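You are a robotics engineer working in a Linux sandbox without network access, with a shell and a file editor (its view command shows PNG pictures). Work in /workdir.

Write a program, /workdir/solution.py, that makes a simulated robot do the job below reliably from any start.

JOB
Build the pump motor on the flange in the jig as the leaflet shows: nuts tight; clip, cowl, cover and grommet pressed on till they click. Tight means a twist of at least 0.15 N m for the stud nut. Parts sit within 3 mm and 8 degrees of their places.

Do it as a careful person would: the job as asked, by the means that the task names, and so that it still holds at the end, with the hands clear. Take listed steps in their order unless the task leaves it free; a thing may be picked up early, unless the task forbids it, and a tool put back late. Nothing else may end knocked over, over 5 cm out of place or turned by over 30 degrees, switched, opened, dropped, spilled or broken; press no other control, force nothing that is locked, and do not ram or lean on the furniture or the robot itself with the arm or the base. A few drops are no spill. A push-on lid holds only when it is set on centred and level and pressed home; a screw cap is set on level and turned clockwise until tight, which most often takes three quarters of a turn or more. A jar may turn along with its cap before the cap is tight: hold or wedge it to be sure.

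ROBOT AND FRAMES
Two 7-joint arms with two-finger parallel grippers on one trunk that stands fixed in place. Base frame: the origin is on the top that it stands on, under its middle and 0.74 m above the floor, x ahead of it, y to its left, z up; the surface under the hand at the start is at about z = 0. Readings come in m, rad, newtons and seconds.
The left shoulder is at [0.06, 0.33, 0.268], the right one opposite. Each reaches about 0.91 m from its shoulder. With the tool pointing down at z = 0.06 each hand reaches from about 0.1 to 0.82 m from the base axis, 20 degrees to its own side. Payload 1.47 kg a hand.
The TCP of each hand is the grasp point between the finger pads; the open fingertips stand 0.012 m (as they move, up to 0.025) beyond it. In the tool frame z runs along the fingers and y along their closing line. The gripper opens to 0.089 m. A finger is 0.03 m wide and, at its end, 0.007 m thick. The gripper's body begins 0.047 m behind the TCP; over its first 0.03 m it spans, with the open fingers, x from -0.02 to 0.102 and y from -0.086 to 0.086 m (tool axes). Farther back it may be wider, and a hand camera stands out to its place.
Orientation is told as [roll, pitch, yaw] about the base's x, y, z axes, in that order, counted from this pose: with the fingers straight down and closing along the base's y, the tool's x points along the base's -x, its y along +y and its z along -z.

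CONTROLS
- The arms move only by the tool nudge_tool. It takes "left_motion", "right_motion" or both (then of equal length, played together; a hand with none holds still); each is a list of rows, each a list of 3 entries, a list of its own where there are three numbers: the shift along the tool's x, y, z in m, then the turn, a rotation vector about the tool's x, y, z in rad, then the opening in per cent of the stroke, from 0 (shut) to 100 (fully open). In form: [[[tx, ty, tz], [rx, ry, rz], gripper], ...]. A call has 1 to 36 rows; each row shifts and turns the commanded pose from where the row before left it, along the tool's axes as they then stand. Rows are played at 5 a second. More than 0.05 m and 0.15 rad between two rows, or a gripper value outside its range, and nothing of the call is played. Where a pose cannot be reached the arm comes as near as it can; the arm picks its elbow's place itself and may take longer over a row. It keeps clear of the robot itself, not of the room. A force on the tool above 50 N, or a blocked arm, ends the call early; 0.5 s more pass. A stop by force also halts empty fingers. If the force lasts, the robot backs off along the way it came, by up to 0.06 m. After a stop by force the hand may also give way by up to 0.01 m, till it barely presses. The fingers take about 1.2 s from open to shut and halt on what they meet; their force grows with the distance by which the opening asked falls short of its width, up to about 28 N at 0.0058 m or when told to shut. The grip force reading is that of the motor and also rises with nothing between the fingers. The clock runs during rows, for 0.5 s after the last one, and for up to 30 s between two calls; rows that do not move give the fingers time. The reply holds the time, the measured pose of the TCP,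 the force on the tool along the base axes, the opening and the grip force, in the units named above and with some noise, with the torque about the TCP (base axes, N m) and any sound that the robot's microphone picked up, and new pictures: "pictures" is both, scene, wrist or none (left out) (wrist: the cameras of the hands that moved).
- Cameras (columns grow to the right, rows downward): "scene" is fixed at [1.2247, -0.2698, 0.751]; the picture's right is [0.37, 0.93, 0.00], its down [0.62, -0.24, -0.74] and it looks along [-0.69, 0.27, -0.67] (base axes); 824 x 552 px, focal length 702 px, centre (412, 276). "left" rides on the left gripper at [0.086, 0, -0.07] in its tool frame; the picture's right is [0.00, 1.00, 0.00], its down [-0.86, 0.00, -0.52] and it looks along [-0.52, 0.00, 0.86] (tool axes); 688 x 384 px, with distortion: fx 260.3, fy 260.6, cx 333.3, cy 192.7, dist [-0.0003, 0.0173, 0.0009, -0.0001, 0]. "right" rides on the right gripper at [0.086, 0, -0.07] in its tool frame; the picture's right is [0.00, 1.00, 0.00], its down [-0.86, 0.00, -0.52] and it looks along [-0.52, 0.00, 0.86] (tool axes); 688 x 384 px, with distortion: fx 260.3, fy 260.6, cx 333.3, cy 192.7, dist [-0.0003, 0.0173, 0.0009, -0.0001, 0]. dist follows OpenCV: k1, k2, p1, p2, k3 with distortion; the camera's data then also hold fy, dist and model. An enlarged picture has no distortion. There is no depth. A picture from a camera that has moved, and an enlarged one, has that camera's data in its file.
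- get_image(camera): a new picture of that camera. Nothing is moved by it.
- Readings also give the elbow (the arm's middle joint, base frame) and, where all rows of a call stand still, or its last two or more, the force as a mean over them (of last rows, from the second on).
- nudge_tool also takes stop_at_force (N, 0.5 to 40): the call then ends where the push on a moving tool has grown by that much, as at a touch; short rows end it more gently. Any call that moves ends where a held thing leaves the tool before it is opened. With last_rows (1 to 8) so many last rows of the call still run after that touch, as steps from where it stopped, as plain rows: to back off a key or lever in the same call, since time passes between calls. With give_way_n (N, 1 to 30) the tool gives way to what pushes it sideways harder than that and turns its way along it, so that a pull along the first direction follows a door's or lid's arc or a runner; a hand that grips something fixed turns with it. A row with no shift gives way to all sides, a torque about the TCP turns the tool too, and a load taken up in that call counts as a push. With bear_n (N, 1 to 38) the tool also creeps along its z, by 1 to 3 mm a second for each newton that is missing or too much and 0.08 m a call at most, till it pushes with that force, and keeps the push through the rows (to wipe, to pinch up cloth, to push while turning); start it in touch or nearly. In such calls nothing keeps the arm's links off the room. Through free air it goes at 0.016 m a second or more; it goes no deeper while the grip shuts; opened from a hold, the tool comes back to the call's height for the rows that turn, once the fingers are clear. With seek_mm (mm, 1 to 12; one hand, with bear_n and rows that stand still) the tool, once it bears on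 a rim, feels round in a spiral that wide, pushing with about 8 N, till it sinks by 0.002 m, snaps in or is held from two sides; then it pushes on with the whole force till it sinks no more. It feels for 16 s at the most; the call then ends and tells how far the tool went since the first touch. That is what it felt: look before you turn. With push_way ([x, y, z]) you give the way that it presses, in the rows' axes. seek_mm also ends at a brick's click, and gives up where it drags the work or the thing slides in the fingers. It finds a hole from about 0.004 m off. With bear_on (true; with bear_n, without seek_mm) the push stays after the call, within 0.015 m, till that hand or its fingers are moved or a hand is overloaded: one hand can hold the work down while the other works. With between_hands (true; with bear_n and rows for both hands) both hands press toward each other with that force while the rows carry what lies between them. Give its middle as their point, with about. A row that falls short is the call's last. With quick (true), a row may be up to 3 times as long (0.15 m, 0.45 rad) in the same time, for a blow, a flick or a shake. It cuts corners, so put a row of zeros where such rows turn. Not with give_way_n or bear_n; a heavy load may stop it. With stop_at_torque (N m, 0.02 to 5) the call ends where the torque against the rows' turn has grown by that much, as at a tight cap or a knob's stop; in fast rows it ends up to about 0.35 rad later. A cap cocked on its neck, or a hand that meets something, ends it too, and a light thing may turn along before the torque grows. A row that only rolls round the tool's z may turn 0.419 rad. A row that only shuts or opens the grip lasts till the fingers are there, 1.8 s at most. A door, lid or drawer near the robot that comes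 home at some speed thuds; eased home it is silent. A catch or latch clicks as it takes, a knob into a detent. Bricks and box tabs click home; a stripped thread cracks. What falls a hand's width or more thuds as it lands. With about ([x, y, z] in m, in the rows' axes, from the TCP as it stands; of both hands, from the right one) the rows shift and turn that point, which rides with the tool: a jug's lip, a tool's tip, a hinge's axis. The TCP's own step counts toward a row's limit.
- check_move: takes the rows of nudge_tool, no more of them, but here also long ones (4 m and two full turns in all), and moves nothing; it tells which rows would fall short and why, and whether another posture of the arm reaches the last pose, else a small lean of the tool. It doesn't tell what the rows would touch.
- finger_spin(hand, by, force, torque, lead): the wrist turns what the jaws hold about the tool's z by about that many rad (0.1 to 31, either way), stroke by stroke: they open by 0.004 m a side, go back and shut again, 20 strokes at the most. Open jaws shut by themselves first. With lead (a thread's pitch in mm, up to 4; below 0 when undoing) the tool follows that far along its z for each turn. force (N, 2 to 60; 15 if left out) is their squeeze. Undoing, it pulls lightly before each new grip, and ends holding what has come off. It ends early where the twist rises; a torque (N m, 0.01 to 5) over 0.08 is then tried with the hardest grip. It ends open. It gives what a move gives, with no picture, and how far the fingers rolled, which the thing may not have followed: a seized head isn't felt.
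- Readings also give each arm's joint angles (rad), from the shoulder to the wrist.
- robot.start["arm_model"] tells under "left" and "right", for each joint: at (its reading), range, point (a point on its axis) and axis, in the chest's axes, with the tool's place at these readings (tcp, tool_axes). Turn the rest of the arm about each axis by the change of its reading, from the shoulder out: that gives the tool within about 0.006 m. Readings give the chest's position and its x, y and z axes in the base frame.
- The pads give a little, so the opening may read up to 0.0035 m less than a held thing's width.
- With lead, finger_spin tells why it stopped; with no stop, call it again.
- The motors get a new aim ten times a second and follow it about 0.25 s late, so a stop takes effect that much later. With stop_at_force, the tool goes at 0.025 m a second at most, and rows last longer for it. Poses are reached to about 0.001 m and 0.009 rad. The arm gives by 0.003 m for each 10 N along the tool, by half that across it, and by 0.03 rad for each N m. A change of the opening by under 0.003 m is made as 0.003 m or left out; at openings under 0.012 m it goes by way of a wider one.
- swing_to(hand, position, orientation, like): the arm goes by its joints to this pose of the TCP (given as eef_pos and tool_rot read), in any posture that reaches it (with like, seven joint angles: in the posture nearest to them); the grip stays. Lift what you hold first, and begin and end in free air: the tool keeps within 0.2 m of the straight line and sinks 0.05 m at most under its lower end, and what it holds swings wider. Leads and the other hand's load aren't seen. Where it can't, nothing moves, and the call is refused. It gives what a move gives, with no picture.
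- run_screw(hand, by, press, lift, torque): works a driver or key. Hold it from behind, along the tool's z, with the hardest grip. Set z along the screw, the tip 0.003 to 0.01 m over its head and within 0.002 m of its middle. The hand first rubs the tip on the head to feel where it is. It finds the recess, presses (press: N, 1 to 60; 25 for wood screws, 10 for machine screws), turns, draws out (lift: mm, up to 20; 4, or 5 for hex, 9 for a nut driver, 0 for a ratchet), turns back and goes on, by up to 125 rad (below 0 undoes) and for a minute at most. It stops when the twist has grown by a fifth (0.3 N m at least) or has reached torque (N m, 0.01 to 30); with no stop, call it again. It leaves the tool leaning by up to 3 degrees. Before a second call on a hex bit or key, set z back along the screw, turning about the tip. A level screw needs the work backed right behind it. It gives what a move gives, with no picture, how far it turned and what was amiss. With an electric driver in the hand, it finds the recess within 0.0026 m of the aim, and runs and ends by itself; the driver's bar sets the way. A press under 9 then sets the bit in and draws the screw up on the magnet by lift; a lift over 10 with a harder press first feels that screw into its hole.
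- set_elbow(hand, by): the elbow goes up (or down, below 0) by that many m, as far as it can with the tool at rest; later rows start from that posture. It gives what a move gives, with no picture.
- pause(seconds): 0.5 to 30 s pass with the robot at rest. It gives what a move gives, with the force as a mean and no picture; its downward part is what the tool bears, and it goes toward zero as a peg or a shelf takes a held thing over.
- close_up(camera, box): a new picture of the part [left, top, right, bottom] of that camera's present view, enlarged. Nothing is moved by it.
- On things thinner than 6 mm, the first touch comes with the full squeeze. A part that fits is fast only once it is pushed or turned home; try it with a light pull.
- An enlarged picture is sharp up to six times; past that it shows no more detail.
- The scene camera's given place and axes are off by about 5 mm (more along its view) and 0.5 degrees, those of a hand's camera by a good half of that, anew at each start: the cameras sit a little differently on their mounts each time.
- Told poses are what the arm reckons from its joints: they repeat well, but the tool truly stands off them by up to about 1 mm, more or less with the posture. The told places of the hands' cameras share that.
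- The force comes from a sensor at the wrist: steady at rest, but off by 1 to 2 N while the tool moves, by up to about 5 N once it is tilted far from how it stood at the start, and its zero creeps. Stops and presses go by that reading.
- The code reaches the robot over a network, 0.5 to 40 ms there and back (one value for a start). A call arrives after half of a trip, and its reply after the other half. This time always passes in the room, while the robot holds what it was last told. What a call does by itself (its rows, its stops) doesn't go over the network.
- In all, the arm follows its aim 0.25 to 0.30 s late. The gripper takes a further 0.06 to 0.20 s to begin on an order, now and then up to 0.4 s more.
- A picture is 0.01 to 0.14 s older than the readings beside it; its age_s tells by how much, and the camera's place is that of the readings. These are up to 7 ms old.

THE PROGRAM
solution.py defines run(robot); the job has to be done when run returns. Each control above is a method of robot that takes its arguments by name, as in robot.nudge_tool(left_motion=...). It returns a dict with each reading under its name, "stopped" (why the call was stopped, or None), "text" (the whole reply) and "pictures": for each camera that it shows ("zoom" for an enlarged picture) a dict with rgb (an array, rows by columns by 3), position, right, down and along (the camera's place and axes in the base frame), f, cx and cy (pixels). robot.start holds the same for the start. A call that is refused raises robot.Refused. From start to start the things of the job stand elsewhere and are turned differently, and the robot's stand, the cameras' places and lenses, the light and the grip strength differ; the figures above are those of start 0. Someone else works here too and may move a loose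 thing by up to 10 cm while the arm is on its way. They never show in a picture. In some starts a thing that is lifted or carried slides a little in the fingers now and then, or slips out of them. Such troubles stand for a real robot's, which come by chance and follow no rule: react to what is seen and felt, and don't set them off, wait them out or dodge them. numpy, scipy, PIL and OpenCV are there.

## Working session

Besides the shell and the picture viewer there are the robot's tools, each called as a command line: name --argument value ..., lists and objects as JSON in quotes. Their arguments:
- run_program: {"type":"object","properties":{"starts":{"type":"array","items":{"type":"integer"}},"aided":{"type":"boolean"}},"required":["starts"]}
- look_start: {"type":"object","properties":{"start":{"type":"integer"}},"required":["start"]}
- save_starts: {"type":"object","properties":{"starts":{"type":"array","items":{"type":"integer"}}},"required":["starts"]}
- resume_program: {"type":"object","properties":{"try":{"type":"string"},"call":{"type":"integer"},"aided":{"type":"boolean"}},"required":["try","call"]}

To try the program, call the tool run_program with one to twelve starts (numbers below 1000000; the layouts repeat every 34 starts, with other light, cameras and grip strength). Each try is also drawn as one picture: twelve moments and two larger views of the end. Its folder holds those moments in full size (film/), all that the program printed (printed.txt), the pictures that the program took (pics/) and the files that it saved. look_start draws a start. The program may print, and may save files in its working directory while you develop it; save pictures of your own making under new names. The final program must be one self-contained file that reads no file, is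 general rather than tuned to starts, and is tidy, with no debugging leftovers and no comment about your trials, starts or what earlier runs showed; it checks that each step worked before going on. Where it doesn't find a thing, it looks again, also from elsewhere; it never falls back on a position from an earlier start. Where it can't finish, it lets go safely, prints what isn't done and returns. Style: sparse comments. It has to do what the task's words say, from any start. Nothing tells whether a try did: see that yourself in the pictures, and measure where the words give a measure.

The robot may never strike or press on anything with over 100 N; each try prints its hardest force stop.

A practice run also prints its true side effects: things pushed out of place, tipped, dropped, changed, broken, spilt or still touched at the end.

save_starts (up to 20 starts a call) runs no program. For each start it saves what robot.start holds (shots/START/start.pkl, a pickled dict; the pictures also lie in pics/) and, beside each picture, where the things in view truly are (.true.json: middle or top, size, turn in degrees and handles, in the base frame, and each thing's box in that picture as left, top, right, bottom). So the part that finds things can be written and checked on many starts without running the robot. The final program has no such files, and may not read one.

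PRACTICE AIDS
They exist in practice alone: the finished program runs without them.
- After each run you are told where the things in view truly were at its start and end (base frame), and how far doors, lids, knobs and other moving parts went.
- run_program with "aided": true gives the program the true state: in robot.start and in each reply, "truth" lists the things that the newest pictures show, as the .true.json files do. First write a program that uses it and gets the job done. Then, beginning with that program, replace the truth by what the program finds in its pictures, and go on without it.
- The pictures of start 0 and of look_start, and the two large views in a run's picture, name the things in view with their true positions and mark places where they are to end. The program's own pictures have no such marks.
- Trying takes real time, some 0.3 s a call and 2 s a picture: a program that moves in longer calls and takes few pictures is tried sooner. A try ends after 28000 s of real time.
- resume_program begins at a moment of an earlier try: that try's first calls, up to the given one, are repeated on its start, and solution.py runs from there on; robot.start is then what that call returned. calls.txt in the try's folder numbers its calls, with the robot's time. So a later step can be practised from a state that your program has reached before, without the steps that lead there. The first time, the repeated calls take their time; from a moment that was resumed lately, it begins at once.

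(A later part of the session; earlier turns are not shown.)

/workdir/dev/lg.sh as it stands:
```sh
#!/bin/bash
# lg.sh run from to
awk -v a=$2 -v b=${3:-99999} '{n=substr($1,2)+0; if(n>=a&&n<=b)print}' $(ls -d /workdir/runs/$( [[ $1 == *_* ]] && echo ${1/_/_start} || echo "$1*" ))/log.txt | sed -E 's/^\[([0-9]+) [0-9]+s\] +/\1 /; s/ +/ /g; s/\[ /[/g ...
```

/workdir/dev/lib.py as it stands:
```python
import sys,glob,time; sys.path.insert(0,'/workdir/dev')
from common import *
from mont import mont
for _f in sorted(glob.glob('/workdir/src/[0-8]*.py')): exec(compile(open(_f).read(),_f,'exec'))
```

run_program --starts '[17,18,19,4,48,44,37,34]'

```text
start 17: the program ran to its end; ended at 1369 s after 803 calls; force stops 0; side effects: none; picture: runs/035_start17/film.png
truly, at the start (base frame, m): motor bearing middle [0.495, -0.325, 0.004], turned -105.0 degrees; motor stator middle [0.315, 0.174, 0.03], turned -150.0 degrees; motor rotor middle [0.19, -0.018, 0.066], turned -46.0 degrees; motor bearing middle [0.085, 0.133, 0.004], turned 131.0 degrees; bearing spacer middle [0.472, -0.221, 0.004], turned 78.0 degrees; rear shield middle [0.562, -0.251, 0.01], turned 61.0 degrees; dust seal middle [0.236, -0.362, 0.004], turned -67.0 degrees; motor fan middle [0.463, -0.105, 0.006], turned 143.0 degrees; motor capacitor middle [0.223, -0.138, 0.019], turned -24.0 degrees; connector block middle [0.526, -0.054, 0.018], turned -16.0 degrees; stud nut middle [0.183, -0.32, 0.007], turned 43.0 degrees; stud nut middle [0.459, -0.288, 0.007], turned -48.0 degrees; stud nut middle [0.289, -0.072, 0.007], turned 67.0 degrees; fan clip middle [0.303, -0.251, 0.006], turned 140.0 degrees; motor cowl middle [0.485, -0.539, 0.023], turned -166.0 degrees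; box cover middle [0.527, -0.433, 0.013], turned 163.0 degrees
truly, at the end (base frame, m): motor bearing middle [0.389, -0.177, 0.046], turned -104.0 degrees; motor stator middle [0.375, -0.191, 0.072], turned -45.0 degrees; bearing spacer middle [0.389, -0.177, 0.108], turned 93.0 degrees; rear shield middle [0.397, -0.168, 0.106], turned -45.0 degrees; motor fan middle [0.389, -0.177, 0.13], turned 143.0 degrees; connector block middle [0.358, -0.224, 0.081], turned -45.0 degrees; stud nut middle [0.421, -0.144, 0.115], turned 57.0 degrees; stud nut middle [0.421, -0.21, 0.115], turned -47.0 degrees; stud nut middle [0.356, -0.145, 0.115], turned 31.0 degrees; motor cowl middle [0.389, -0.177, 0.131], turned -136.0 degrees; box cover middle [0.35, -0.216, 0.099], turned 135.0 degrees; cable grommet middle [0.35, -0.216, 0.114], turned 5.0 degrees
[75 102s] survey []
[114 145s]   pressed bearing 44.91 -> 42.31 of 42 force 28.5 []
[147 199s]   pressed stator 42.11 -> 41.91 of 42 force 7.3 []
[184 251s]   pressed rotor 11.86 -> 11.76 of 12 force 7.3 []
[236 314s]   pressed bearing 138.8 -> 96.0 of 96 force 24.2 []
[275 371s]   pressed spacer 104.37 -> 104.07 of 104 force 8.7 []
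[317 439s]   pressed shield 96.35 -> 96.25 of 96 force 8.6 []
[425 1216s] TROUBLE the left hand is stopped on its way
[438 1232s] examine nut [ 184.19 -317.38    7.04] score 0.44 [ 183.6  -319.68    7.74] lean 0.57 bottom 0.67
[531 1686s]   felt seal 121.13
[531 1686s] TROUBLE the seal is not home
[539 1699s] examine seal [ 388.72 -176.34  130.47] score 0.36 [ 388.55 -175.57  124.86] lean 1.69 bottom 120.57
[548 1727s]   pressed seal 121.03 -> 116.23 of 116 force 21.6 []
[589 1809s]   pressed fan 124.87 -> 124.67 of 124 force 9.1 []
[622 1859s]   pressed clip 138.67 -> 136.87 of 136.7 force 17.5 ['snap']
[660 1939s]   pressed cowl 109.63 -> 108.13 of 108 force 31.1 ['snap']
[700 2110s]   pressed connector 61.94 -> 61.94 of 62.2 force 9.7 []
[733 2167s]   pressed capacitor 63.54 -> 63.24 of 63.3 force 8.1 []
[766 2226s]   pressed cover 87.8 -> 86.2 of 86 force 17.2 ['snap']
[800 2278s]   pressed grommet 108.04 -> 106.44 of 106 force 22.7 ['snap']
The pump motor is built.
[803 2286s] END 1369.1

start 18: the program ran to its end; ended at 1311 s after 785 calls; force stops 0; side effects: none; picture: runs/035_start18/film.png
truly, at the start (base frame, m): motor bearing middle [0.616, -0.134, 0.004], turned -23.0 degrees; motor stator middle [0.271, 0.076, 0.03], turned 4.0 degrees; motor rotor middle [0.536, 0.201, 0.066], turned -138.0 degrees; motor bearing middle [0.39, 0.11, 0.004], turned 98.0 degrees; bearing spacer middle [0.367, 0.194, 0.004], turned -28.0 degrees; rear shield middle [0.735, 0.259, 0.01], turned -170.0 degrees; dust seal middle [0.472, -0.111, 0.004], turned 99.0 degrees; motor fan middle [0.875, 0.085, 0.006], turned 71.0 degrees; motor capacitor middle [0.185, 0.036, 0.019], turned 7.0 degrees; connector block middle [0.513, 0.14,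 0.018], turned 32.0 degrees; stud nut middle [0.41, -0.094, 0.007], turned 117.0 degrees; stud nut middle [0.304, -0.068, 0.007], turned 105.0 degrees; stud nut middle [0.606, 0.069, 0.007], turned -147.0 degrees; fan clip middle [0.464, -0.054, 0.006], turned -41.0 degrees; motor cowl middle [0.696, 0.026, 0.023], turned 70.0 degrees; box cover middle [0.683, -0.127, 0.013], turned -18.0 degrees
truly, at the end (base frame, m): motor bearing middle [0.5, 0.05, 0.1], turned -21.0 degrees; motor stator middle [0.5, 0.031, 0.072], turned 0.0 degrees; motor rotor middle [0.5, 0.051, 0.078], turned -169.0 degrees; motor bearing middle [0.5, 0.051, 0.046], turned 127.0 degrees; bearing spacer middle [0.5, 0.05, 0.108], turned 3.0 degrees; rear shield middle [0.499, 0.063, 0.106], turned 1.0 degrees; dust seal middle [0.499, 0.051, 0.12], turned 99.0 degrees; motor fan middle [0.499, 0.051, 0.13], turned 41.0 degrees; connector block middle [0.511, -0.004, 0.081], turned 0.0 degrees; stud nut middle [0.453, 0.05, 0.115], turned 47.0 degrees; stud nut middle [0.499, 0.096, 0.115], turned 103.0 degrees; stud nut middle [0.545, 0.05, 0.115], turned -143.0 degrees; fan clip middle [0.5, 0.051, 0.143], turned -26.0 degrees; motor cowl middle [0.499, 0.05, 0.131], turned -12.0 degrees; box cover middle [0.5, -0.004, 0.099], turned 0.0 degrees; cable grommet middle [0.5, -0.004, 0.114], turned -82.0 degrees
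[75 99s] survey []
[112 139s]   pressed bearing 45.68 -> 42.68 of 42 force 33.1 []
[143 190s]   pressed stator 42.11 -> 41.31 of 42 force 9.0 []
[177 234s]   pressed rotor 11.81 -> 11.61 of 12 force 8.8 []
[210 284s]   pressed bearing 96.43 -> 96.03 of 96 force 8.4 []
[245 330s]   pressed spacer 104.11 -> 103.91 of 104 force 9.0 []
[292 408s]   pressed shield 101.13 -> 96.13 of 96 force 28.6 []
[486 1540s]   pressed seal 140.6 -> 115.6 of 116 force 30.0 []
[488 1548s] shift fan left tilt 44.69 48.5 1.8
[502 1559s] set down fan [620.28 199.67  28.13] lean 0.0 
[544 1624s]   pressed fan 124.41 -> 124.21 of 124 force 8.6 []
[579 1681s]   pressed clip 137.94 -> 136.54 of 136.7 force 30.1 ['snap']
[597 1704s] TROUBLE the cowl slipped out of the left hand
[609 1720s] examine cowl [649.37  32.45  20.41] score 0.48 [650.74  30.58  23.4 ] lean 0.19 bottom 0.3
[640 1771s]   pressed cowl 108.98 -> 107.48 of 108 force 30.0 ['snap']
[673 1821s]   pressed connector 61.43 -> 61.43 of 62.2 force 8.6 []
[705 1876s]   pressed capacitor 63.15 -> 62.85 of 63.3 force 8.3 []
[743 1947s]   pressed cover 88.01 -> 86.61 of 86 force 22.6 ['snap']
[782 2021s]   pressed grommet 108.02 -> 106.32 of 106 force 21.9 ['snap']
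The pump motor is built.
[785 2031s] END 1311.3

start 19: the program ran to its end; ended at 1461 s after 858 calls; force stops 0; side effects: none; picture: runs/035_start19/film.png
truly, at the start (base frame, m): motor bearing middle [0.54, -0.151, 0.004], turned -101.0 degrees; motor stator middle [0.127, 0.15, 0.03], turned 26.0 degrees; motor rotor middle [0.472, -0.172, 0.066], turned -172.0 degrees; motor bearing middle [0.145, -0.092, 0.004], turned 158.0 degrees; bearing spacer middle [0.429, -0.083, 0.004], turned 96.0 degrees; rear shield middle [0.67, 0.162, 0.01], turned 159.0 degrees; dust seal middle [0.37, 0.092, 0.004], turned -153.0 degrees; motor fan middle [0.431, 0.155, 0.006], turned 1.0 degrees; motor capacitor middle [0.217, -0.115, 0.019], turned 92.0 degrees; connector block middle [0.332, -0.086, 0.018], turned -76.0 degrees; stud nut middle [0.573, -0.1, 0.007], turned 172.0 degrees; stud nut middle [0.39, -0.04, 0.007], turned -141.0 degrees; stud nut middle [0.355, -0.191, 0.007], turned 64.0 degrees; fan clip middle [0.574, 0.235, 0.006], turned -30.0 degrees; motor cowl middle [0.745, 0.01, 0.023], turned -76.0 degrees; box cover middle [0.649, -0.005, 0.013], turned 97.0 degrees
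truly, at the end (base frame, m): motor bearing middle [0.5, 0.05, 0.046], turned -116.0 degrees; motor stator middle [0.501, 0.031, 0.072], turned 0.0 degrees; motor rotor middle [0.5, 0.05, 0.078], turned 174.0 degrees; bearing spacer middle [0.5, 0.05, 0.108], turned 96.0 degrees; rear shield middle [0.5, 0.063, 0.106], turned 1.0 degrees; dust seal middle [0.5, 0.05, 0.12], turned -120.0 degrees; motor fan middle [0.5, 0.05, 0.13], turned 17.0 degrees; connector block middle [0.512, -0.005, 0.081], turned 180.0 degrees; stud nut middle [0.546, 0.05, 0.115], turned -113.0 degrees; stud nut middle [0.454, 0.05, 0.115], turned 129.0 degrees; stud nut middle [0.5, 0.096, 0.115], turned 80.0 degrees; fan clip middle [0.5, 0.05, 0.143], turned -31.0 degrees; motor cowl middle [0.501, 0.05, 0.131], turned -46.0 degrees; box cover middle [0.501, -0.004, 0.099], turned 179.0 degrees; cable grommet middle [0.501, -0.004, 0.114], turned 49.0 degrees; pump motor leaflet middle [0.535, 0.373, 0.133], turned 1.0 degrees
[75 101s] survey []
[114 143s]   pressed bearing 44.65 -> 42.15 of 42 force 25.7 []
[133 172s] TROUBLE the stator slipped out of the right hand
[142 214s] examine stator [268.67 141.47  41.28] score 0.67 [278.07 149.11  30.35] lean 0.33 bottom 0.04
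[172 276s]   pressed stator 42.67 -> 42.37 of 42 force 8.9 []
[205 322s]   pressed rotor 12.54 -> 12.44 of 12 force 8.8 []
[256 389s]   pressed bearing 139.52 -> 96.02 of 96 force 22.7 []
[290 433s]   pressed spacer 104.07 -> 103.77 of 104 force 8.8 []
[322 488s]   pressed shield 96.4 -> 96.4 of 96 force 9.5 []
[330 499s] TROUBLE the nut is not where it was
[339 511s] examine nut [304.98  -1.57   5.81] score 0.55 [310.09  -0.74   7.43] lean 0.93 bottom 0.32
[525 1712s]   pressed seal 140.56 -> 116.06 of 116 force 28.3 []
[557 1767s]   pressed fan 124.32 -> 124.22 of 124 force 7.8 []
[595 1831s]   pressed clip 137.97 -> 136.57 of 136.7 force 16.8 ['snap']
[627 1888s]   pressed cowl 109.27 -> 107.77 of 108 force 16.5 ['snap']
[646 1911s] TROUBLE the connector slipped out of the left hand
[654 1936s] examine connector [364.66 -46.48   8.18] score 0.59 [364.07 -47.73   7.38] lean 90.19 bottom 0.73
[654 1937s] shift connector left tilt 0.64 20 18.77
[667 1957s] set down connector [338.02 -42.99  28.49] lean 77.35 
[684 1989s] examine connector [340.39 -42.11   6.46] score 0.7 [342.39 -41.02   7.13] lean 89.99 bottom 0.58
[684 1989s] shift connector left tilt 15.0 20 18.77
[697 2008s] set down connector [316.97 -10.52  28.15] lean 11.46 
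[745 2180s]   pressed connector 62.14 -> 62.14 of 62.2 force 8.7 []
[778 2228s]   pressed capacitor 63.69 -> 63.39 of 63.3 force 8.5 []
[820 2327s]   pressed cover 86.58 -> 86.48 of 86 force 8.6 ['snap']
[854 2379s]   pressed grommet 106.74 -> 105.24 of 106 force 23.1 ['snap']
The pump motor is built.
[858 2389s] END 1461.3

start 4: the program ran to its end; ended at 1257 s after 773 calls; force stops 0; side effects: none; picture: runs/035_start4/film.png
truly, at the start (base frame, m): motor bearing middle [0.271, -0.199, 0.004], turned -172.0 degrees; motor stator middle [0.219, -0.003, 0.03], turned -16.0 degrees; motor rotor middle [0.241, 0.141, 0.066], turned -146.0 degrees; motor bearing middle [0.131, 0.092, 0.004], turned 66.0 degrees; bearing spacer middle [0.162, 0.138, 0.004], turned -8.0 degrees; rear shield middle [0.466, -0.231, 0.01], turned 135.0 degrees; dust seal middle [0.475, -0.041, 0.004], turned 44.0 degrees; motor fan middle [0.536, -0.101, 0.006], turned 68.0 degrees; motor capacitor middle [0.292, -0.137, 0.019], turned -6.0 degrees; connector block middle [0.341, 0.173, 0.018], turned 87.0 degrees; stud nut middle [0.409, 0.008, 0.007], turned -32.0 degrees; stud nut middle [0.511, 0.022, 0.007], turned -118.0 degrees; stud nut middle [0.362, 0.019, 0.007], turned -130.0 degrees; fan clip middle [0.353, -0.29, 0.006], turned -121.0 degrees; motor cowl middle [0.418, -0.379, 0.023], turned 73.0 degrees; box cover middle [0.614, -0.366, 0.013], turned -56.0 degrees
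truly, at the end (base frame, m): motor bearing middle [0.389, -0.106, 0.046], turned -144.0 degrees; motor stator middle [0.375, -0.119, 0.072], turned -46.0 degrees; rear shield middle [0.398, -0.097, 0.106], turned -45.0 degrees; dust seal middle [0.389, -0.106, 0.12], turned 58.0 degrees; motor fan middle [0.389, -0.106, 0.13], turned 82.0 degrees; motor capacitor middle [0.343, -0.138, 0.082], turned 9.0 degrees; connector block middle [0.358, -0.152, 0.081], turned -47.0 degrees; stud nut middle [0.421, -0.139, 0.115], turned -28.0 degrees; stud nut middle [0.422, -0.074, 0.115], turned -132.0 degrees; stud nut middle [0.356, -0.073, 0.115], turned -168.0 degrees; fan clip middle [0.389, -0.106, 0.143], turned -113.0 degrees; motor cowl middle [0.389, -0.106, 0.131], turned 148.0 degrees; box cover middle [0.349, -0.144, 0.099], turned 134.0 degrees; cable grommet middle [0.349, -0.144, 0.114], turned -56.0 degrees; pump motor leaflet middle [0.63, 0.104, 0.133], turned -41.0 degrees
[65 95s] survey []
[97 130s]   pressed bearing 44.57 -> 42.37 of 42 force 16.0 []
[154 211s]   pressed stator 42.08 -> 42.28 of 42 force 15.4 []
[187 257s]   pressed rotor 12.29 -> 12.29 of 12 force 10.1 []
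[243 325s]   pressed bearing 140.03 -> 95.93 of 96 force 32.2 []
[276 368s]   pressed spacer 104.18 -> 103.98 of 104 force 7.9 []
[307 423s]   pressed shield 96.26 -> 96.16 of 96 force 9.1 []
[500 1660s]   pressed seal 118.44 -> 116.44 of 116 force 18.4 []
[540 1732s]   pressed fan 124.49 -> 124.29 of 124 force 8.8 []
[578 1801s]   pressed clip 138.16 -> 136.66 of 136.7 force 17.6 ['snap']
[615 1871s]   pressed cowl 109.33 -> 107.73 of 108 force 24.5 ['snap']
[658 1952s]   pressed connector 61.43 -> 61.43 of 62.2 force 7.3 []
[691 2003s]   pressed capacitor 63.7 -> 63.5 of 63.3 force 9.9 []
[730 2141s]   pressed cover 87.83 -> 86.33 of 86 force 18.8 ['snap']
[770 2209s]   pressed grommet 108.21 -> 106.71 of 106 force 16.8 ['snap']
The pump motor is built.
[773 2217s] END 1256.8

start 48: the program ran to its end; ended at 1581 s after 1245 calls; force stops 0; side effects: none; picture: runs/035_start48/film.png
truly, at the start (base frame, m): motor bearing middle [0.51, -0.317, 0.004], turned -14.0 degrees; motor stator middle [0.337, 0.117, 0.03], turned -29.0 degrees; motor rotor middle [0.083, 0.023, 0.066], turned 53.0 degrees; motor bearing middle [0.341, 0.298, 0.004], turned 173.0 degrees; bearing spacer middle [0.259, -0.116, 0.004], turned 93.0 degrees; rear shield middle [0.586, -0.202, 0.01], turned 19.0 degrees; dust seal middle [0.144, 0.016, 0.004], turned 68.0 degrees; motor fan middle [0.763, -0.097, 0.006], turned -48.0 degrees; motor capacitor middle [0.462, 0.028, 0.019], turned 111.0 degrees; connector block middle [0.45, -0.042, 0.018], turned -154.0 degrees; stud nut middle [0.088, -0.165, 0.007], turned -127.0 degrees; stud nut middle [0.288, 0.0, 0.007], turned 98.0 degrees; stud nut middle [0.239, -0.052, 0.007], turned 102.0 degrees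; fan clip middle [0.318, -0.178, 0.006], turned 32.0 degrees; motor cowl middle [0.369, -0.413, 0.023], turned -165.0 degrees; box cover middle [0.608, -0.412, 0.013], turned 19.0 degrees
truly, at the end (base frame, m): motor bearing middle [0.389, -0.106, 0.046], turned -6.0 degrees; motor stator middle [0.337, 0.117, 0.03], turned -29.0 degrees; motor rotor middle [0.083, 0.023, 0.066], turned 53.0 degrees; motor bearing middle [0.384, -0.107, 0.054], turned 149.0 degrees; bearing spacer middle [0.259, -0.116, 0.004], turned 93.0 degrees; rear shield middle [0.586, -0.202, 0.01], turned 19.0 degrees; dust seal middle [0.144, 0.016, 0.004], turned 68.0 degrees; motor fan middle [0.763, -0.097, 0.006], turned -48.0 degrees; motor capacitor middle [0.462, 0.028, 0.019], turned 111.0 degrees; connector block middle [0.45, -0.042, 0.018], turned -154.0 degrees; stud nut middle [0.088, -0.165, 0.007], turned -127.0 degrees; stud nut middle [0.288, 0.0, 0.007], turned 98.0 degrees; stud nut middle [0.239, -0.052, 0.007], turned 102.0 degrees; fan clip middle [0.318, -0.178, 0.006], turned 32.0 degrees; motor cowl middle [0.369, -0.413, 0.023], turned -165.0 degrees; box cover middle [0.608, -0.412, 0.013], turned 19.0 degrees
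11.55   15.11] lean 139.34 bottom 3.68
[1004 1401s] examine bearing [ 878.78 -568.78    3.39] score 0.07 [ 863.29 -553.43   10.19] lean 91.43 bottom -2.9
[1012 1414s] examine bearing [ 944.2  -468.7     3.31] score 0.0 [ 952.93 -470.6    -8.67] lean 60.11 bottom -21.93
[1020 1429s] examine bearing [ 899.14 -519.15    3.24] score 0.0 [ 909.86 -513.46   -7.88] lean 59.24 bottom -21.09
[1026 1440s] examine bearing [ 711.47 -706.76    4.9 ] score 0.03 [ 708.33 -706.12   10.71] lean 93.27 bottom -2.49
[1034 1453s] examine bearing [ 417.61 -770.98    5.36] score 0.02 [ 417.1  -785.72   21.72] lean 6.66 bottom 16.24
[1048 1476s] examine bearing [-168.54 -190.      2.04] score 0.0 [-172.93 -183.47   -3.23] lean 91.81 bottom -16.35
[1054 1486s] examine bearing [ -96.72 -260.21    3.18] score 0.0 [-118.85 -265.56   12.26] lean 98.69 bottom -1.19
[1098 1544s] examine bearing [ 318.17 -176.97    9.16] score 0.14 [ 339.6  -161.02   35.24] lean 99.79 bottom 21.75
[1106 1555s] examine bearing [-147.89 -212.02    6.  ] score 0.0 [-150.2  -224.07  -30.61] lean 72.14 bottom -44.2
[1118 1570s] examine bearing [ 233.73 -590.42    2.49] score 0.02 [ 239.56 -602.21   15.15] lean 107.21 bottom 1.55
[1124 1579s] examine bearing [ 378.73 -734.13    3.54] score 0.02 [ 367.47 -738.57   15.27] lean 140.77 bottom 3.99
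[1132 1591s] examine bearing [ 383.49 -109.41   46.01] score 0.1 [ 375.62 -124.04   53.22] lean 90.6 bottom 40.17
[1142 1606s] examine bearing [-286.97  -71.23    2.24] score 0.0 [-294.9   -69.79  -30.37] lean 67.81 bottom -43.92
[1153 1624s] examine bearing [ 172.05 -523.9     4.39] score 0.0 [ 159.26 -524.81  -26.42] lean 59.27 bottom -39.59
[1171 1650s] examine bearing [-186.09  233.88    5.44] score 0.09 [-203.68  233.36   10.53] lean 94.05 bottom -2.72
[1175 1656s] examine bearing [-139.01  276.69    6.53] score 0.0 [-136.91  295.15  -17.51] lean 93.44 bottom -30.73
[1190 1674s] examine bearing [-171.82 -182.52    2.71] score 0.07 [-178.24 -194.31   14.92] lean 125.11 bottom 1.99
[1196 1684s] examine bearing [ -62.24 -291.33    2.98] score 0.0 [ -79.56 -304.81  -27.31] lean 58.73 bottom -40.45
[1205 1698s] examine bearing [  92.15 -446.43    2.55] score 0.0 [  81.41 -461.37  -20.59] lean 71.93 bottom -34.19
Stopped: the bearing is nowhere to be seen. Not done: lower bearing, stator, rotor, upper bearing, spacer, shield, first nut, second nut, tightening of the first nut, third nut, seal, fan, clip, cowl, connector, capacitor, cover, grommet.
[1245 1754s] END 1581.4

start 44: the program ran to its end; ended at 1299 s after 803 calls; force stops 0; side effects: none; picture: runs/035_start44/film.png
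truly, at the start (base frame, m): motor bearing middle [0.691, 0.235, 0.004], turned 78.0 degrees; motor stator middle [0.573, 0.357, 0.03], turned -133.0 degrees; motor rotor middle [0.691, 0.352, 0.066], turned 57.0 degrees; motor bearing middle [0.516, 0.25, 0.004], turned 75.0 degrees; bearing spacer middle [0.363, 0.321, 0.004], turned 142.0 degrees; rear shield middle [0.318, -0.046, 0.01], turned -17.0 degrees; dust seal middle [0.42, 0.355, 0.004], turned -20.0 degrees; motor fan middle [0.256, 0.153, 0.006], turned -121.0 degrees; motor capacitor middle [0.489, 0.205, 0.019], turned -5.0 degrees; connector block middle [0.342, 0.283, 0.018], turned 150.0 degrees; stud nut middle [0.146, 0.071, 0.007], turned 135.0 degrees; stud nut middle [0.203, 0.117, 0.007], turned 158.0 degrees; stud nut middle [0.482, 0.011, 0.007], turned -146.0 degrees; fan clip middle [0.074, 0.055, 0.006], turned -122.0 degrees; motor cowl middle [0.241, 0.386, 0.023], turned 135.0 degrees; box cover middle [0.385, -0.225, 0.013], turned -30.0 degrees
truly, at the end (base frame, m): motor bearing middle [0.388, 0.177, 0.1], turned 78.0 degrees; motor stator middle [0.375, 0.191, 0.072], turned -135.0 degrees; motor rotor middle [0.388, 0.177, 0.078], turned -2.0 degrees; motor bearing middle [0.388, 0.177, 0.046], turned 32.0 degrees; bearing spacer middle [0.388, 0.177, 0.108], turned 112.0 degrees; rear shield middle [0.397, 0.168, 0.106], turned -135.0 degrees; dust seal middle [0.388, 0.177, 0.12], turned -65.0 degrees; motor fan middle [0.388, 0.177, 0.13], turned -151.0 degrees; motor capacitor middle [0.356, 0.222, 0.082], turned 57.0 degrees; connector block middle [0.341, 0.207, 0.081], turned -135.0 degrees; stud nut middle [0.421, 0.144, 0.115], turned 126.0 degrees; stud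 nut middle [0.421, 0.209, 0.115], turned 98.0 degrees; stud nut middle [0.356, 0.144, 0.115], turned -104.0 degrees; motor cowl middle [0.388, 0.177, 0.131], turned 150.0 degrees; box cover middle [0.35, 0.216, 0.099], turned 44.0 degrees; cable grommet middle [0.35, 0.216, 0.114], turned -165.0 degrees
[82 100s] survey []
[113 131s]   pressed bearing 45.51 -> 42.31 of 42 force 23.5 []
[164 205s]   pressed stator 41.5 -> 41.3 of 42 force 7.1 []
[197 247s]   pressed rotor 11.33 -> 11.23 of 12 force 8.4 []
[229 289s]   pressed bearing 95.45 -> 95.35 of 96 force 8.5 []
[262 331s]   pressed spacer 103.55 -> 103.35 of 104 force 9.0 []
[281 355s] TROUBLE the shield slipped out of the left hand
[289 386s] examine shield [355.91  35.38   7.93] score 0.62 [353.43  35.56  10.25] lean 0.34 bottom 0.22
[332 461s]   pressed shield 101.91 -> 96.41 of 96 force 29.5 []
[441 1114s] TROUBLE the nut is not where it was
[454 1131s] examine nut [156.56  -5.06   8.09] score 0.37 [156.38  -6.24   7.05] lean 1.3 bottom -0.1
[542 1583s]   pressed seal 140.99 -> 116.09 of 116 force 27.6 []
[576 1645s]   pressed fan 124.66 -> 124.36 of 124 force 9.2 []
[613 1707s]   pressed clip 138.42 -> 136.82 of 136.7 force 28.7 ['snap']
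[647 1763s]   pressed cowl 109.56 -> 108.06 of 108 force 23.4 ['snap']
[683 1812s]   pressed connector 60.77 -> 60.77 of 62.2 force 9.1 []
[717 1866s]   pressed capacitor 63.07 -> 62.87 of 63.3 force 8.5 []
[759 1965s]   pressed cover 86.06 -> 85.96 of 86 force 8.8 ['snap']
[800 2034s]   pressed grommet 107.54 -> 106.04 of 106 force 30.5 ['snap']
The pump motor is built.
[803 2043s] END 1298.8

start 37: the program ran to its end; ended at 1441 s after 895 calls; force stops 0; side effects: none; picture: runs/035_start37/film.png
truly, at the start (base frame, m): motor bearing middle [0.449, -0.217, 0.004], turned 65.0 degrees; motor stator middle [0.535, -0.066, 0.03], turned -75.0 degrees; motor rotor middle [0.537, 0.18, 0.066], turned -38.0 degrees; motor bearing middle [0.756, -0.096, 0.004], turned -169.0 degrees; bearing spacer middle [0.571, -0.182, 0.004], turned -177.0 degrees; rear shield middle [0.246, -0.107, 0.01], turned -153.0 degrees; dust seal middle [0.476, -0.17, 0.004], turned -90.0 degrees; motor fan middle [0.33, 0.169, 0.006], turned 60.0 degrees; motor capacitor middle [0.371, -0.175, 0.019], turned 121.0 degrees; connector block middle [0.657, -0.104, 0.018], turned 41.0 degrees; stud nut middle [0.639, 0.016, 0.007], turned -153.0 degrees; stud nut middle [0.336, 0.064, 0.007], turned 94.0 degrees; stud nut middle [0.71, -0.014, 0.007], turned 112.0 degrees; fan clip middle [0.331, -0.234, 0.006], turned 57.0 degrees; motor cowl middle [0.041, -0.208, 0.023], turned -124.0 degrees; box cover middle [0.218, 0.122, 0.013], turned 173.0 degrees
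truly, at the end (base frame, m): motor bearing middle [0.4, -0.05, 0.046], turned 140.0 degrees; motor stator middle [0.4, -0.031, 0.072], turned 180.0 degrees; motor rotor middle [0.4, -0.05, 0.078], turned 22.0 degrees; motor bearing middle [0.4, -0.05, 0.1], turned -180.0 degrees; bearing spacer middle [0.4, -0.05, 0.108], turned 137.0 degrees; rear shield middle [0.399, -0.063, 0.106], turned 180.0 degrees; dust seal middle [0.4, -0.051, 0.12], turned -93.0 degrees; motor fan middle [0.4, -0.05, 0.13], turned -3.0 degrees; motor capacitor middle [0.409, 0.005, 0.082], turned -110.0 degrees; connector block middle [0.387, 0.005, 0.081], turned 179.0 degrees; stud nut middle [0.446, -0.051, 0.115], turned 139.0 degrees; stud nut middle [0.353, -0.05, 0.115], turned 170.0 degrees; stud nut middle [0.399, -0.097, 0.115], turned 167.0 degrees; fan clip middle [0.4, -0.05, 0.143], turned 100.0 degrees; motor cowl middle [0.4, -0.05, 0.131], turned -30.0 degrees; box cover middle [0.4, 0.004, 0.099], turned 180.0 degrees
[71 89s] survey []
[104 123s]   pressed bearing 44.86 -> 41.86 of 42 force 23.8 []
[136 176s]   pressed stator 42.31 -> 42.41 of 42 force 11.4 []
[170 225s]   pressed rotor 12.08 -> 11.98 of 12 force 9.6 []
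[188 243s] TROUBLE the bearing slipped out of the right hand
[196 254s] examine bearing [539.71 -69.6    5.51] score 0.28 [538.83 -69.47   4.04] lean 0.23 bottom -0.01
[246 314s]   pressed bearing 140.12 -> 96.02 of 96 force 33.9 []
[279 358s]   pressed spacer 104.38 -> 104.28 of 104 force 9.9 []
[315 414s]   pressed shield 96.42 -> 96.32 of 96 force 8.0 []
[429 1134s] TROUBLE the nut slipped out of the right hand
[439 1147s] examine nut [710.48 -14.13   7.64] score 0.57 [710.85 -13.18   6.71] lean 0.55 bottom -0.35
[526 1573s]   pressed seal 136.75 -> 116.15 of 116 force 18.7 []
[545 1593s] TROUBLE the fan slipped out of the right hand
[554 1605s] examine fan [360.09  82.52   5.06] score 0.52 [357.89  81.22   6.15] lean 0.26 bottom 0.03
[584 1651s]   pressed fan 123.72 -> 123.62 of 124 force 8.1 []
[617 1703s]   pressed clip 138.17 -> 136.77 of 136.7 force 16.4 ['snap']
[621 1725s] TROUBLE the left arm finds no free way
[630 1737s] TROUBLE the left arm cannot swing there
[652 1773s] TROUBLE the cowl has shifted in the fingers
[653 1774s] set down cowl [454.22 152.57  48.47] lean 0.0 
[691 1831s]   pressed cowl 109.01 -> 107.31 of 108 force 24.0 ['snap']
[710 1856s] TROUBLE the connector slipped out of the right hand
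[718 1879s] examine connector [596.34 -91.45   9.3 ] score 0.55 [598.23 -86.66  18.91] lean 0.33 bottom 0.23
[749 1929s]   pressed connector 61.9 -> 61.8 of 62.2 force 10.1 []
[768 1953s] TROUBLE the capacitor slipped out of the right hand
[778 1967s] examine capacitor [ 442.53 -182.98    7.12] score 0.51 [ 446.23 -177.14   18.98] lean 0.3 bottom 0.23
[815 2036s]   pressed capacitor 62.98 -> 62.78 of 63.3 force 9.3 []
[856 2177s]   pressed cover 87.51 -> 86.01 of 86 force 32.6 ['snap']
[892 2236s]   pressed grommet 107.41 -> 106.01 of 106 force 16.5 ['snap']
The pump motor is built.
[895 2243s] END 1440.5

start 34: the program ran to its end; ended at 1357 s after 795 calls; force stops 0; side effects: none; picture: runs/035_start34/film.png
truly, at the start (base frame, m): motor bearing middle [0.359, -0.078, 0.004], turned -148.0 degrees; motor stator middle [0.253, 0.115, 0.03], turned -31.0 degrees; motor rotor middle [0.146, 0.09, 0.066], turned -96.0 degrees; motor bearing middle [0.522, 0.209, 0.004], turned -64.0 degrees; bearing spacer middle [0.336, -0.001, 0.004], turned -15.0 degrees; rear shield middle [0.694, 0.171, 0.01], turned -84.0 degrees; dust seal middle [0.11, 0.195, 0.004], turned 180.0 degrees; motor fan middle [0.379, 0.106, 0.006], turned -89.0 degrees; motor capacitor middle [0.305, 0.215, 0.019], turned -92.0 degrees; connector block middle [0.423, 0.181, 0.018], turned 176.0 degrees; stud nut middle [0.15, -0.04, 0.007], turned 141.0 degrees; stud nut middle [0.529, -0.107, 0.007], turned -50.0 degrees; stud nut middle [0.594, 0.002, 0.007], turned 165.0 degrees; fan clip middle [0.625, -0.103, 0.006], turned 134.0 degrees; motor cowl middle [0.864, 0.029, 0.023], turned -162.0 degrees; box cover middle [0.833, 0.232, 0.013], turned 105.0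 degrees
truly, at the end (base frame, m): motor stator middle [0.5, 0.03, 0.072], turned 1.0 degrees; motor bearing middle [0.5, 0.05, 0.046], turned -48.0 degrees; rear shield middle [0.5, 0.062, 0.106], turned 0.0 degrees; motor fan middle [0.5, 0.05, 0.13], turned -104.0 degrees; connector block middle [0.513, -0.005, 0.081], turned -179.0 degrees; stud nut middle [0.5, 0.096, 0.115], turned -152.0 degrees; stud nut middle [0.454, 0.049, 0.115], turned -152.0 degrees; stud nut middle [0.546, 0.05, 0.115], turned 172.0 degrees; fan clip middle [0.5, 0.05, 0.143], turned 164.0 degrees; motor cowl middle [0.5, 0.05, 0.131], turned 154.0 degrees; box cover middle [0.501, -0.005, 0.099], turned -179.0 degrees; cable grommet middle [0.501, -0.005, 0.114], turned 83.0 degrees; pump motor leaflet middle [0.498, 0.364, 0.133], turned 0.0 degrees
[66 90s] survey []
[98 122s]   pressed bearing 44.58 -> 41.68 of 42 force 16.8 []
[130 177s]   pressed stator 42.12 -> 41.42 of 42 force 8.8 []
[167 231s]   pressed rotor 12.11 -> 12.01 of 12 force 7.5 []
[215 295s]   pressed bearing 137.85 -> 96.15 of 96 force 9.7 []
[248 342s]   pressed spacer 104.1 -> 103.8 of 104 force 9.1 []
[288 413s]   pressed shield 99.58 -> 95.08 of 96 force 23.8 []
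[443 1512s] TROUBLE the seal is not where it was
[455 1523s] examine seal [110.91 189.72   7.59] score 0.48 [109.91 194.52   4.18] lean 179.21 bottom 0.05
[460 1529s] TROUBLE the seal is not where it was
[471 1540s] examine seal [129.27 226.32   5.96] score 0.61 [132.26 230.44   4.27] lean 179.93 bottom 0.26
[521 1630s]   pressed seal 117.68 -> 116.88 of 116 force 29.2 []
[555 1684s]   pressed fan 124.75 -> 124.55 of 124 force 8.5 []
[593 1742s]   pressed clip 138.36 -> 136.86 of 136.7 force 29.8 ['snap']
[595 1752s] shift cowl left tilt 44.69 60 20
[611 1770s] set down cowl [325.34 -71.4   43.52] lean 0.0 
[648 1827s]   pressed cowl 109.24 -> 107.54 of 108 force 23.3 ['snap']
[681 1888s]   pressed connector 61.55 -> 61.45 of 62.2 force 8.5 []
[717 1945s]   pressed capacitor 63.57 -> 63.37 of 63.3 force 8.9 []
[759 2092s]   pressed cover 87.56 -> 86.26 of 86 force 15.8 ['snap']
[792 2148s]   pressed grommet 107.34 -> 105.74 of 106 force 17.5 ['snap']
The pump motor is built.
[795 2156s] END 1357.3
```

```bash
cd /workdir && grep -v "^\[[0-9]* [0-9]*s\]      [lr] t" runs/035_start48/log.txt | grep -v "  try \|hunt" | awk 'NR>20' | cut -c1-190 | sed -n '1,75p'
```

```text
[47 72s]   confirm seal 0.79 [143.95  15.64  -0.13] moved [-0.    0.51 -0.13] 0.0
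[48 73s]   confirm capacitor 0.8 [462.79  27.91   0.03] moved [-0.88  0.74  0.03] -0.0
[49 74s]   confirm rotor 0.37 [82.98 22.69 -0.04] moved [-0.97 -0.33 -0.04] -0.0
[50 76s]   confirm cover 0.0 [ 587.95 -212.91    0.03] moved [-4.19 -0.14  0.03] 0.9
[51 77s]   confirm cover 0.01 [33.43 59.99  0.01] moved [-4.56  1.27  0.01] 1.1
[52 78s]   confirm bearing 0.05 [15.57 80.2   0.02] moved [-3.72 -1.75  0.02] 0.0
[55 83s]   confirm cover 0.16 [ 345.58 -432.22    0.02] moved [-3.07 -1.12  0.02] -1.4
[56 83s]   confirm cowl 0.48 [ 369.88 -412.51   -0.14] moved [ 3.05 -2.94 -0.14] 0.0
[57 84s]   confirm bearing 0.01 [-256.17  -94.35   -0.08] moved [15.39 -5.55 -0.08] -0.0
[58 85s]   confirm bearing 0.01 [ 171.82 -520.94   -0.07] moved [ 4.83  6.25 -0.07] -0.0
[59 86s]   confirm bearing 0.01 [  80.77 -430.46   -0.08] moved [ 8.53  4.4  -0.08] -0.0
[60 87s]   confirm cover 0.02 [-282.29  -87.88   -0.02] moved [ 11.13 -10.66  -0.02] 0.1
[63 91s]   confirm cover 0.43 [ 609.01 -412.13   -0.04] moved [ 0.21 -1.01 -0.04] -1.8
[64 92s]   confirm bearing 0.53 [ 510.78 -317.51   -0.02] moved [-0.76  1.12 -0.02] 0.0
[64 92s] survey []
[64 92s] STATE 0 call 64 t 42.2
[64 92s] take bearing right tilt 0.0 26 13.75 0.15
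[67 96s]   confirm bearing 0.76 [ 510.35 -317.11    0.11] moved [-0.43  0.4   0.13] 0.0
[69 98s]   confirm bearing 0.67 [ 510.5  -316.98    0.14] moved [0.15 0.13 0.03] -0.0
[73 100s]   held bearing 0.95 0 [-0.17 -0.26 -0.01] [ 0. -0.  0.]
[76 103s]   held bearing 0.93 0 [-0.2   0.02 -0.14] [0.01 0.03 0.  ]
[76 103s]   slide 1.39 swing 0.12
[77 106s] insert bearing camera 45.09 merit 4.87
[81 112s] TROUBLE the bearing slipped out of the right hand
[89 123s] examine bearing [ 389.05 -105.93   47.5 ] score 0.13 [ 388.12 -107.05   49.36] lean 6.63 bottom 43.9
[96 135s] examine bearing [ 390.82 -114.12   48.05] score 0.1 [389.58 -97.52  69.65] lean 112.11 bottom 56.1
[110 156s] examine bearing [ 255.34 -614.37    1.52] score 0.02 [ 233.9  -606.52   13.67] lean 138.49 bottom 2.11
[119 170s] examine bearing [ 849.41 -597.32    2.95] score 0.0 [ 829.1  -590.49    0.29] lean 90.42 bottom -12.74
[128 182s] examine bearing [ 224.92 -581.35    2.58] score 0.0 [ 206.08 -580.99  -16.53] lean 62.52 bottom -29.88
[140 204s] examine bearing [-286.84  -71.28    2.25] score 0.0 [-289.05  -76.13  -32.56] lean 60.09 bottom -45.77
[157 228s] refused [ 1.86 -0.82  0.06  2.18  0.87  0.81  1.1 ]
[158 228s] refused [ 1.74 -0.81  0.1   2.1   1.19  0.41  0.76]
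[165 240s] examine bearing [-174.7  -181.25    2.17] score 0.04 [-174.42 -193.87    2.38] lean 176.75 bottom -2.34
[177 260s] examine bearing [ -63.19 -290.84    3.71] score 0.09 [ -88.6  -305.95   13.57] lean 61.96 bottom 0.22
[186 274s] examine bearing [  99.23 -453.95    1.7 ] score 0.0 [  83.7  -485.49    6.64] lean 3.14 bottom 1.94
[199 293s] examine bearing [  71.03 -425.64    2.11] score 0.0 [  43.14 -416.16  -34.73] lean 69.62 bottom -48.31
[208 306s] examine bearing [ 418.26 -773.29    4.18] score 0.0 [ 409.95 -773.95   -3.12] lean 54.37 bottom -16.01
[216 321s] examine bearing [ 706.88 -708.84    5.34] score 0.03 [ 715.39 -701.17   11.86] lean 89.96 bottom -1.14
[222 331s] examine bearing [ 938.92 -476.9     4.27] score 0.04 [ 931.77 -479.88   31.16] lean 91.61 bottom 18.06
[252 375s] take bearing right tilt 0.0 26 13.46 0.15
[259 384s]   confirm bearing 0.73 [341.24 298.23   0.02] moved [ 0.4  -1.81  0.06] 0.0
[261 386s]   confirm bearing 0.61 [341.23 298.22   0.13] moved [-0.01 -0.01  0.11] -0.0
[265 390s]   held bearing 0.94 0 [-0.09 -0.29 -0.03] [ 0. -0. -0.]
[268 393s]   held bearing 0.91 0 [-0.24 -0.17 -0.06] [0.12 0.12 0.  ]
[268 393s]   slide 0.88 swing 0.17
[269 395s] insert bearing camera 45.0 merit 4.75
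[273 401s]   jig 0.73 [0.02 0.33 0.05] 0.09
[274 401s]   held bearing 0.93 0 [ 0.22 -0.33  0.  ] [-0.02 -0.03 -0.  ]
[274 401s]   slide 0.88 swing 0.15
[280 409s]   lowered 0 [-0.39 -0.51 50.15] release 44
[282 411s]   held bearing 0.9 0 [-0.19 -0.06 -0.67] [-1.45 -1.45 -0.  ]
[282 411s]   slide 1.59 swing 1.97
[289 420s]   lowered 1 [-0.39 -1.06 50.44] release 46
[291 421s]   held bearing 0.91 0 [ 0.1   0.61 -0.54] [-1.1  -1.34  0.  ]
[291 421s]   slide 2.03 swing 3.7
[297 429s]   lowered 2 [-1.44 -1.26 50.5 ] release 47
[299 431s]   held bearing 0.91 0 [-0.14 -0.04 -0.33] [-0.8  -1.26  0.02]
[299 431s]   slide 2.35 swing 5.18
[299 431s] TROUBLE the bearing has shifted in the fingers
[300 433s] set down bearing [ 448.49 -276.22   27.48] lean 0.0 
[307 445s] take bearing right tilt 0.0 26 13.79 0.15
[309 446s]   confirm bearing 0.77 [ 450.66 -276.7     0.14] moved [0.23 0.15 0.14] 0.0
[311 448s]   confirm bearing 0.73 [ 450.1  -276.58    0.24] moved [-0.57  0.12  0.11] -0.0
[315 451s]   held bearing 0.95 0 [ 0.56 -0.16  0.03] [-0.  0. -0.]
[318 454s]   held bearing 0.94 0 [-0.3  -0.21 -0.23] [-0.07 -0.02  0.  ]
[318 454s]   slide 0.41 swing 0.12
[319 457s] insert bearing camera 45.04 merit 5.15
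[323 462s]   jig 0.73 [-0.2  -0.11 -0.05] 0.0
[324 463s]   held bearing 0.9 0 [-0.21  0.14 -0.2 ] [ 0.06  0.13 -0.  ]
[324 463s]   slide 0.49 swing 0.22
[330 471s]   lowered 0 [ 0.25 -0.5  50.63] release 44
[332 473s]   held bearing 0.93 0 [-0.    0.3  -0.19] [-0.85 -1.27  0.01]
[332 473s]   slide 0.64 swing 1.36
[338 480s]   lowered 1 [ 0.31 -1.09 50.42] release 45
[340 482s]   held bearing 0.92 0 [-0.02  0.06 -0.53] [-0.52 -1.14  0.01]
```

```bash
cd /workdir && W=230 dev/lg.sh 035_48 77 82; python3 dev/ov.py 035_48 examine 2>&1 | tail -3; cat dev/ov.py dev/s7.py; cat src/47_lying.py
```

```text
77 r t 57.2 p [510.7 -317.2 177.5] err [0.2 -0.22 0.13] a [-0.1 -0. 0.1] F [-0.2 -0.1 -0.2] w 25.6/27N T [0.01 -0.03 -0.02]
77 insert bearing camera 45.09 merit 4.87
78 r t 59.6 p [390.6 -106. 222.2] err [0.58 -0.01 0.] a [0. -0. -0.1] F [0. -0.2 -0.2] w 25.6/28N T [0.03 -0.01 -0.01]
79 r t 61.3 p [389.7 -106.3 173.2] err [-0.32 -0.32 0.97] a [0. -0.1 -0.1] F [0. -0.1 -0.1] w 25.6/29N T [0.02 -0.02 0.]
80 r t 62.7 p [390.4 -105.7 93.4] err [0.38 0.28 -1.42] a [0. -0. -0.1] F [-0.1 -0.2 0.1] w 1.6/3N T [0.02 -0.01 0.]
81 r t 64.0 p [390.4 -105.7 94.3] err [0. 0. 0.9] a [0. 0. 0.] F [-0.4 -0.1 -0.1] w 30.0/0N T [0.02 -0.06 -0.01]
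81 TROUBLE the bearing slipped out of the right hand
82 r t 65.8 p [390.2 -105.5 174.9] err [-0.2 0.2 1.12] a [0. 0. 0.] F [0. 0. 0.] w 30.0/0N T [0.01 0. -0.01]
import sys; sys.path.insert(0,'/workdir/dev')
from lib import *
from pic import table
def rundir(r): return sorted(glob.glob('/workdir/runs/'+(r.replace('_','_start') if '_' in r else r+'*')))[0]
def notes(r):
    run=rundir(r); t=table(run); ns=pickle.load(open(run+'/fits.pkl','rb'))
    for n in ns: n['file']=t[n['number']][:-4]; n['run']=r
    return ns
def rebuild(n):
    p=loadpic(n['file']); m=Mount(p); v=View(p,m); m.pose=inverse(v.told)@n['camera']; m.bench=n.get('bench',m.bench)
    sc=[]
    for name,pose,tubes,boxes in n['screens']:
        s=Shape(); s.tubes,s.boxes=tubes,boxes; sc.append(Thing(name,pose,SHAPES.get(name,s)))
    v.screens=sc
    return v,Thing(n['name'],n['pose'])
def overlay(v,th,text='',K=1):
    im=cv2.resize((255*(v.rgb[:,:,::-1]/255.)**.7).astype(np.uint8),None,fx=K,fy=K,interpolation=cv2.INTER_CUBIC)
    pts,px,nn=shown_edges(v,th,[])
    if len(px):
        off,st=nearest_edges(v,px,nn,2); noise=np.hypot(.35,.04*MM*v.scale(th.middle))
        for q,o,s in zip(px,off,st):
            c=(0,255,0) if abs(o)<2.2*noise and s>.012 else (0,255,255) if abs(o)<2.2*noise and s>0 else (255,0,255)
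            cv2.circle(im,tuple(int(x) for x in np.round(((q+.5)*K-.5)*16)),18,c,-1,cv2.LINE_AA,4)
    cv2.putText(im,text,(5,18),0,.6,(0,0,255),2); return im
if __name__=='__main__':
    ns=notes(sys.argv[1]); out=[]
    for a in sys.argv[2:]:
        for n in ns:
            if str(n['number'])==a or a==n['tag']+':'+n['name'] or a==n['tag'] or a==str(n['number'])+n['tag']:
                v,th=rebuild(n); out.append(overlay(v,th,'%d %s %s %.2f'%(n['number'],n['tag'],n['name'],n['support'])))
    k=len(out); cols=1 if k==1 else 2 if k<=6 else 3 if k<=12 else 4
    mont(out,'/workdir/pics/m.png',cols,1 if cols<=2 else .75 if cols==3 else .55)
import sys; sys.path.insert(0,'/workdir/dev')
from ov import *
from itertools import groupby
out=[]
for r in sys.argv[3:]:
    ns=[n for n in notes(r) if n['tag']=='examine' and (sys.argv[1]=='all' or n['name']==sys.argv[1])]
    for k,(key,g) in enumerate(groupby(ns,key=lambda n:(n['name'],float(n['support']),tuple(n['point'])))):
        if k>=int(sys.argv[2]): break
        g=list(g); n=g[0]; vs=[rebuild(x)[0] for x in g]
        for v in vs: v.screens=[s for s in v.screens if s.name in('gripper','mast')]
        things=[Thing(a,b) for a,b in n['things']]; t0=time.time()
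        sc,t=identify(vs,n['name'],n['point'],things,n['hints'])
        old=Thing(n['name'],n['pose'])
        pen=min(o.distance(carry(t.pose,t.shape.hull)).min() for o in things)
        print(r,g[-1]['number'],n['name'],(n['point']/MM).round().astype(int),'was %.2f now %.2f'%(n['support'],sc),(t.middle/MM).round().astype(int),'lean %.0f'%np.degrees(lean_of(t.pose)),'moved %.0f'%(norm(t.middle-old.middle)/MM),'pen %.0f bot %.0f'%(pen/MM,t.bottom/MM),'%.0fs'%(time.time()-t0),flush=True)
# ---------------------------------------------------------------- finding a part however it lies

ALIKE = [{"steel", "white", "grey", "ribbed", "beige", None}, {"black", "plate", "ribbed", "teal", "copper"}, {"brass", "orange"}]


def setting_for(view, name, things):
    """The setting of a part that may lie on or among the things; what looks like it there is masked."""
    depth, colours = view.render(things)
    own = set(LOOKS[name][0])
    alike = own.union(*(group for group in ALIKE if own & group))
    areas = {colour: grown(view.enlarged(colours == colour), 2) for colour in set(colours.ravel()) - {""}}
    none = np.zeros_like(view.robot)
    same = np.any([none, *(area for colour, area in areas.items() if colour in alike)], 0)
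    known = np.max([none, *(area * view.density(colour or "steel") for colour, area in areas.items())], 0)
    setting = Setting(view, view.robot | same, np.where(view.robot, 0, view.enlarged(depth)), known)
    setting.ground = np.maximum(np.where(np.any([none, *areas.values()], 0), 1 - setting.paint(name), setting.ground), 0.7 * same)
    return setting


@lru_cache
def stances(name, step):
    """Turns of a part, about so many radians apart, that differ to the eye."""
    period, found = PERIODS.get(name), []
    leans = np.linspace(0, np.pi, 2 * round(np.pi / 2 / step) + 1)
    for lean in leans[leans < 1.6] if name in EITHER_WAY_UP else leans:
        for way in np.linspace(0, 2 * np.pi, max(round(2 * np.pi * np.sin(lean) / step), 1), endpoint=False):
            rolls = np.linspace(0, period, round(period / step), endpoint=False) if period else [0]
            found += [turn((0, 0, way)) @ turn((0, lean, 0)) @ turn((0, 0, roll)) for roll in rolls]
    return found


def centred(name, middle, axes):
    return Thing(name, frame(middle - axes @ SHAPES[name].extent.mean(0), axes))


def landing(view, point, name, things):
    """Where on the line of sight through the point a part would meet the bench or a thing."""
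    half = np.ptp(SHAPES[name].extent, axis=0).min() / 2
    points = view.point(view.pixels(point), np.arange(min(0.18, view.eye[2] - 0.05), half, -0.002)[:, None])
    met = np.min([thing.distance(points) for thing in things], 0) < 0.5 * half
    return points[met.argmax() if met.any() else -1]


def agreement(settings, thing, reach):
    """Moves the thing to where its best places in the views cross, and tells how well it agrees with them."""
    scores, poses = zip(*(likeness(setting, thing, reach) for setting in settings))
    square, total = 0.002 * np.eye(3), np.zeros(3)
    for setting, score, pose in zip(settings, scores, poses):
        moved = pose[:3, 3] - thing.place
        way = unit(thing.middle + moved - setting.view.eye)
        across = score * (np.eye(3) - np.outer(way, way))
        square, total = square + across, total + across @ moved
    return np.mean(scores), Thing(thing.name, shifted(thing.pose, np.linalg.solve(square, total)))


def glimpse(settings, name, point, reach):
    """The part's rough pose near the point, by its colours, and the score."""
    return max((agreement(settings, centred(name, point, axes), reach) for axes in stances(name, 0.8)), key=first)


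def identify(views, name, point, things, hints=()):
    """The pose in which a part near the point, or at one of the hinted poses, agrees best with the views, and the score."""
    settings = [setting_for(view, name, things) for view in views]
    size = SHAPES[name].size
    for reach in (0.012 + 0.4 * size, 0.004 + 0.2 * size):
        point = glimpse(settings, name, point, reach)[1].middle
    found = [agreement(settings, centred(name, point, axes), 0.002 + 0.15 * size) for axes in stances(name, 0.4)]
    trials = [thing for _, thing in sorted(found, key=first, reverse=True)[:8]]
    trials += [centred(name, thing.middle, thing.pose[:3, :3] @ DOWN) for thing in trials[:4]]
    trials += [max((item for item in found if item[1].pose[2, 2] * side > 0.99), key=first, default=found[0])[1] for side in (1, -1)]
    trials += sorted((Thing(name, pose) for pose in hints), key=lambda thing: -agreement(settings, thing, 0)[0])[:6]
    for trial in trials:
        fit(trial, views, freedom(2, 2, 10, 10), 0.002, things)
    leeway = freedom(2, 2, 4, 4)
    return best_rated(settings, [rated(settings, trial, leeway, 0, things) for trial in trials], leeway, things)
```

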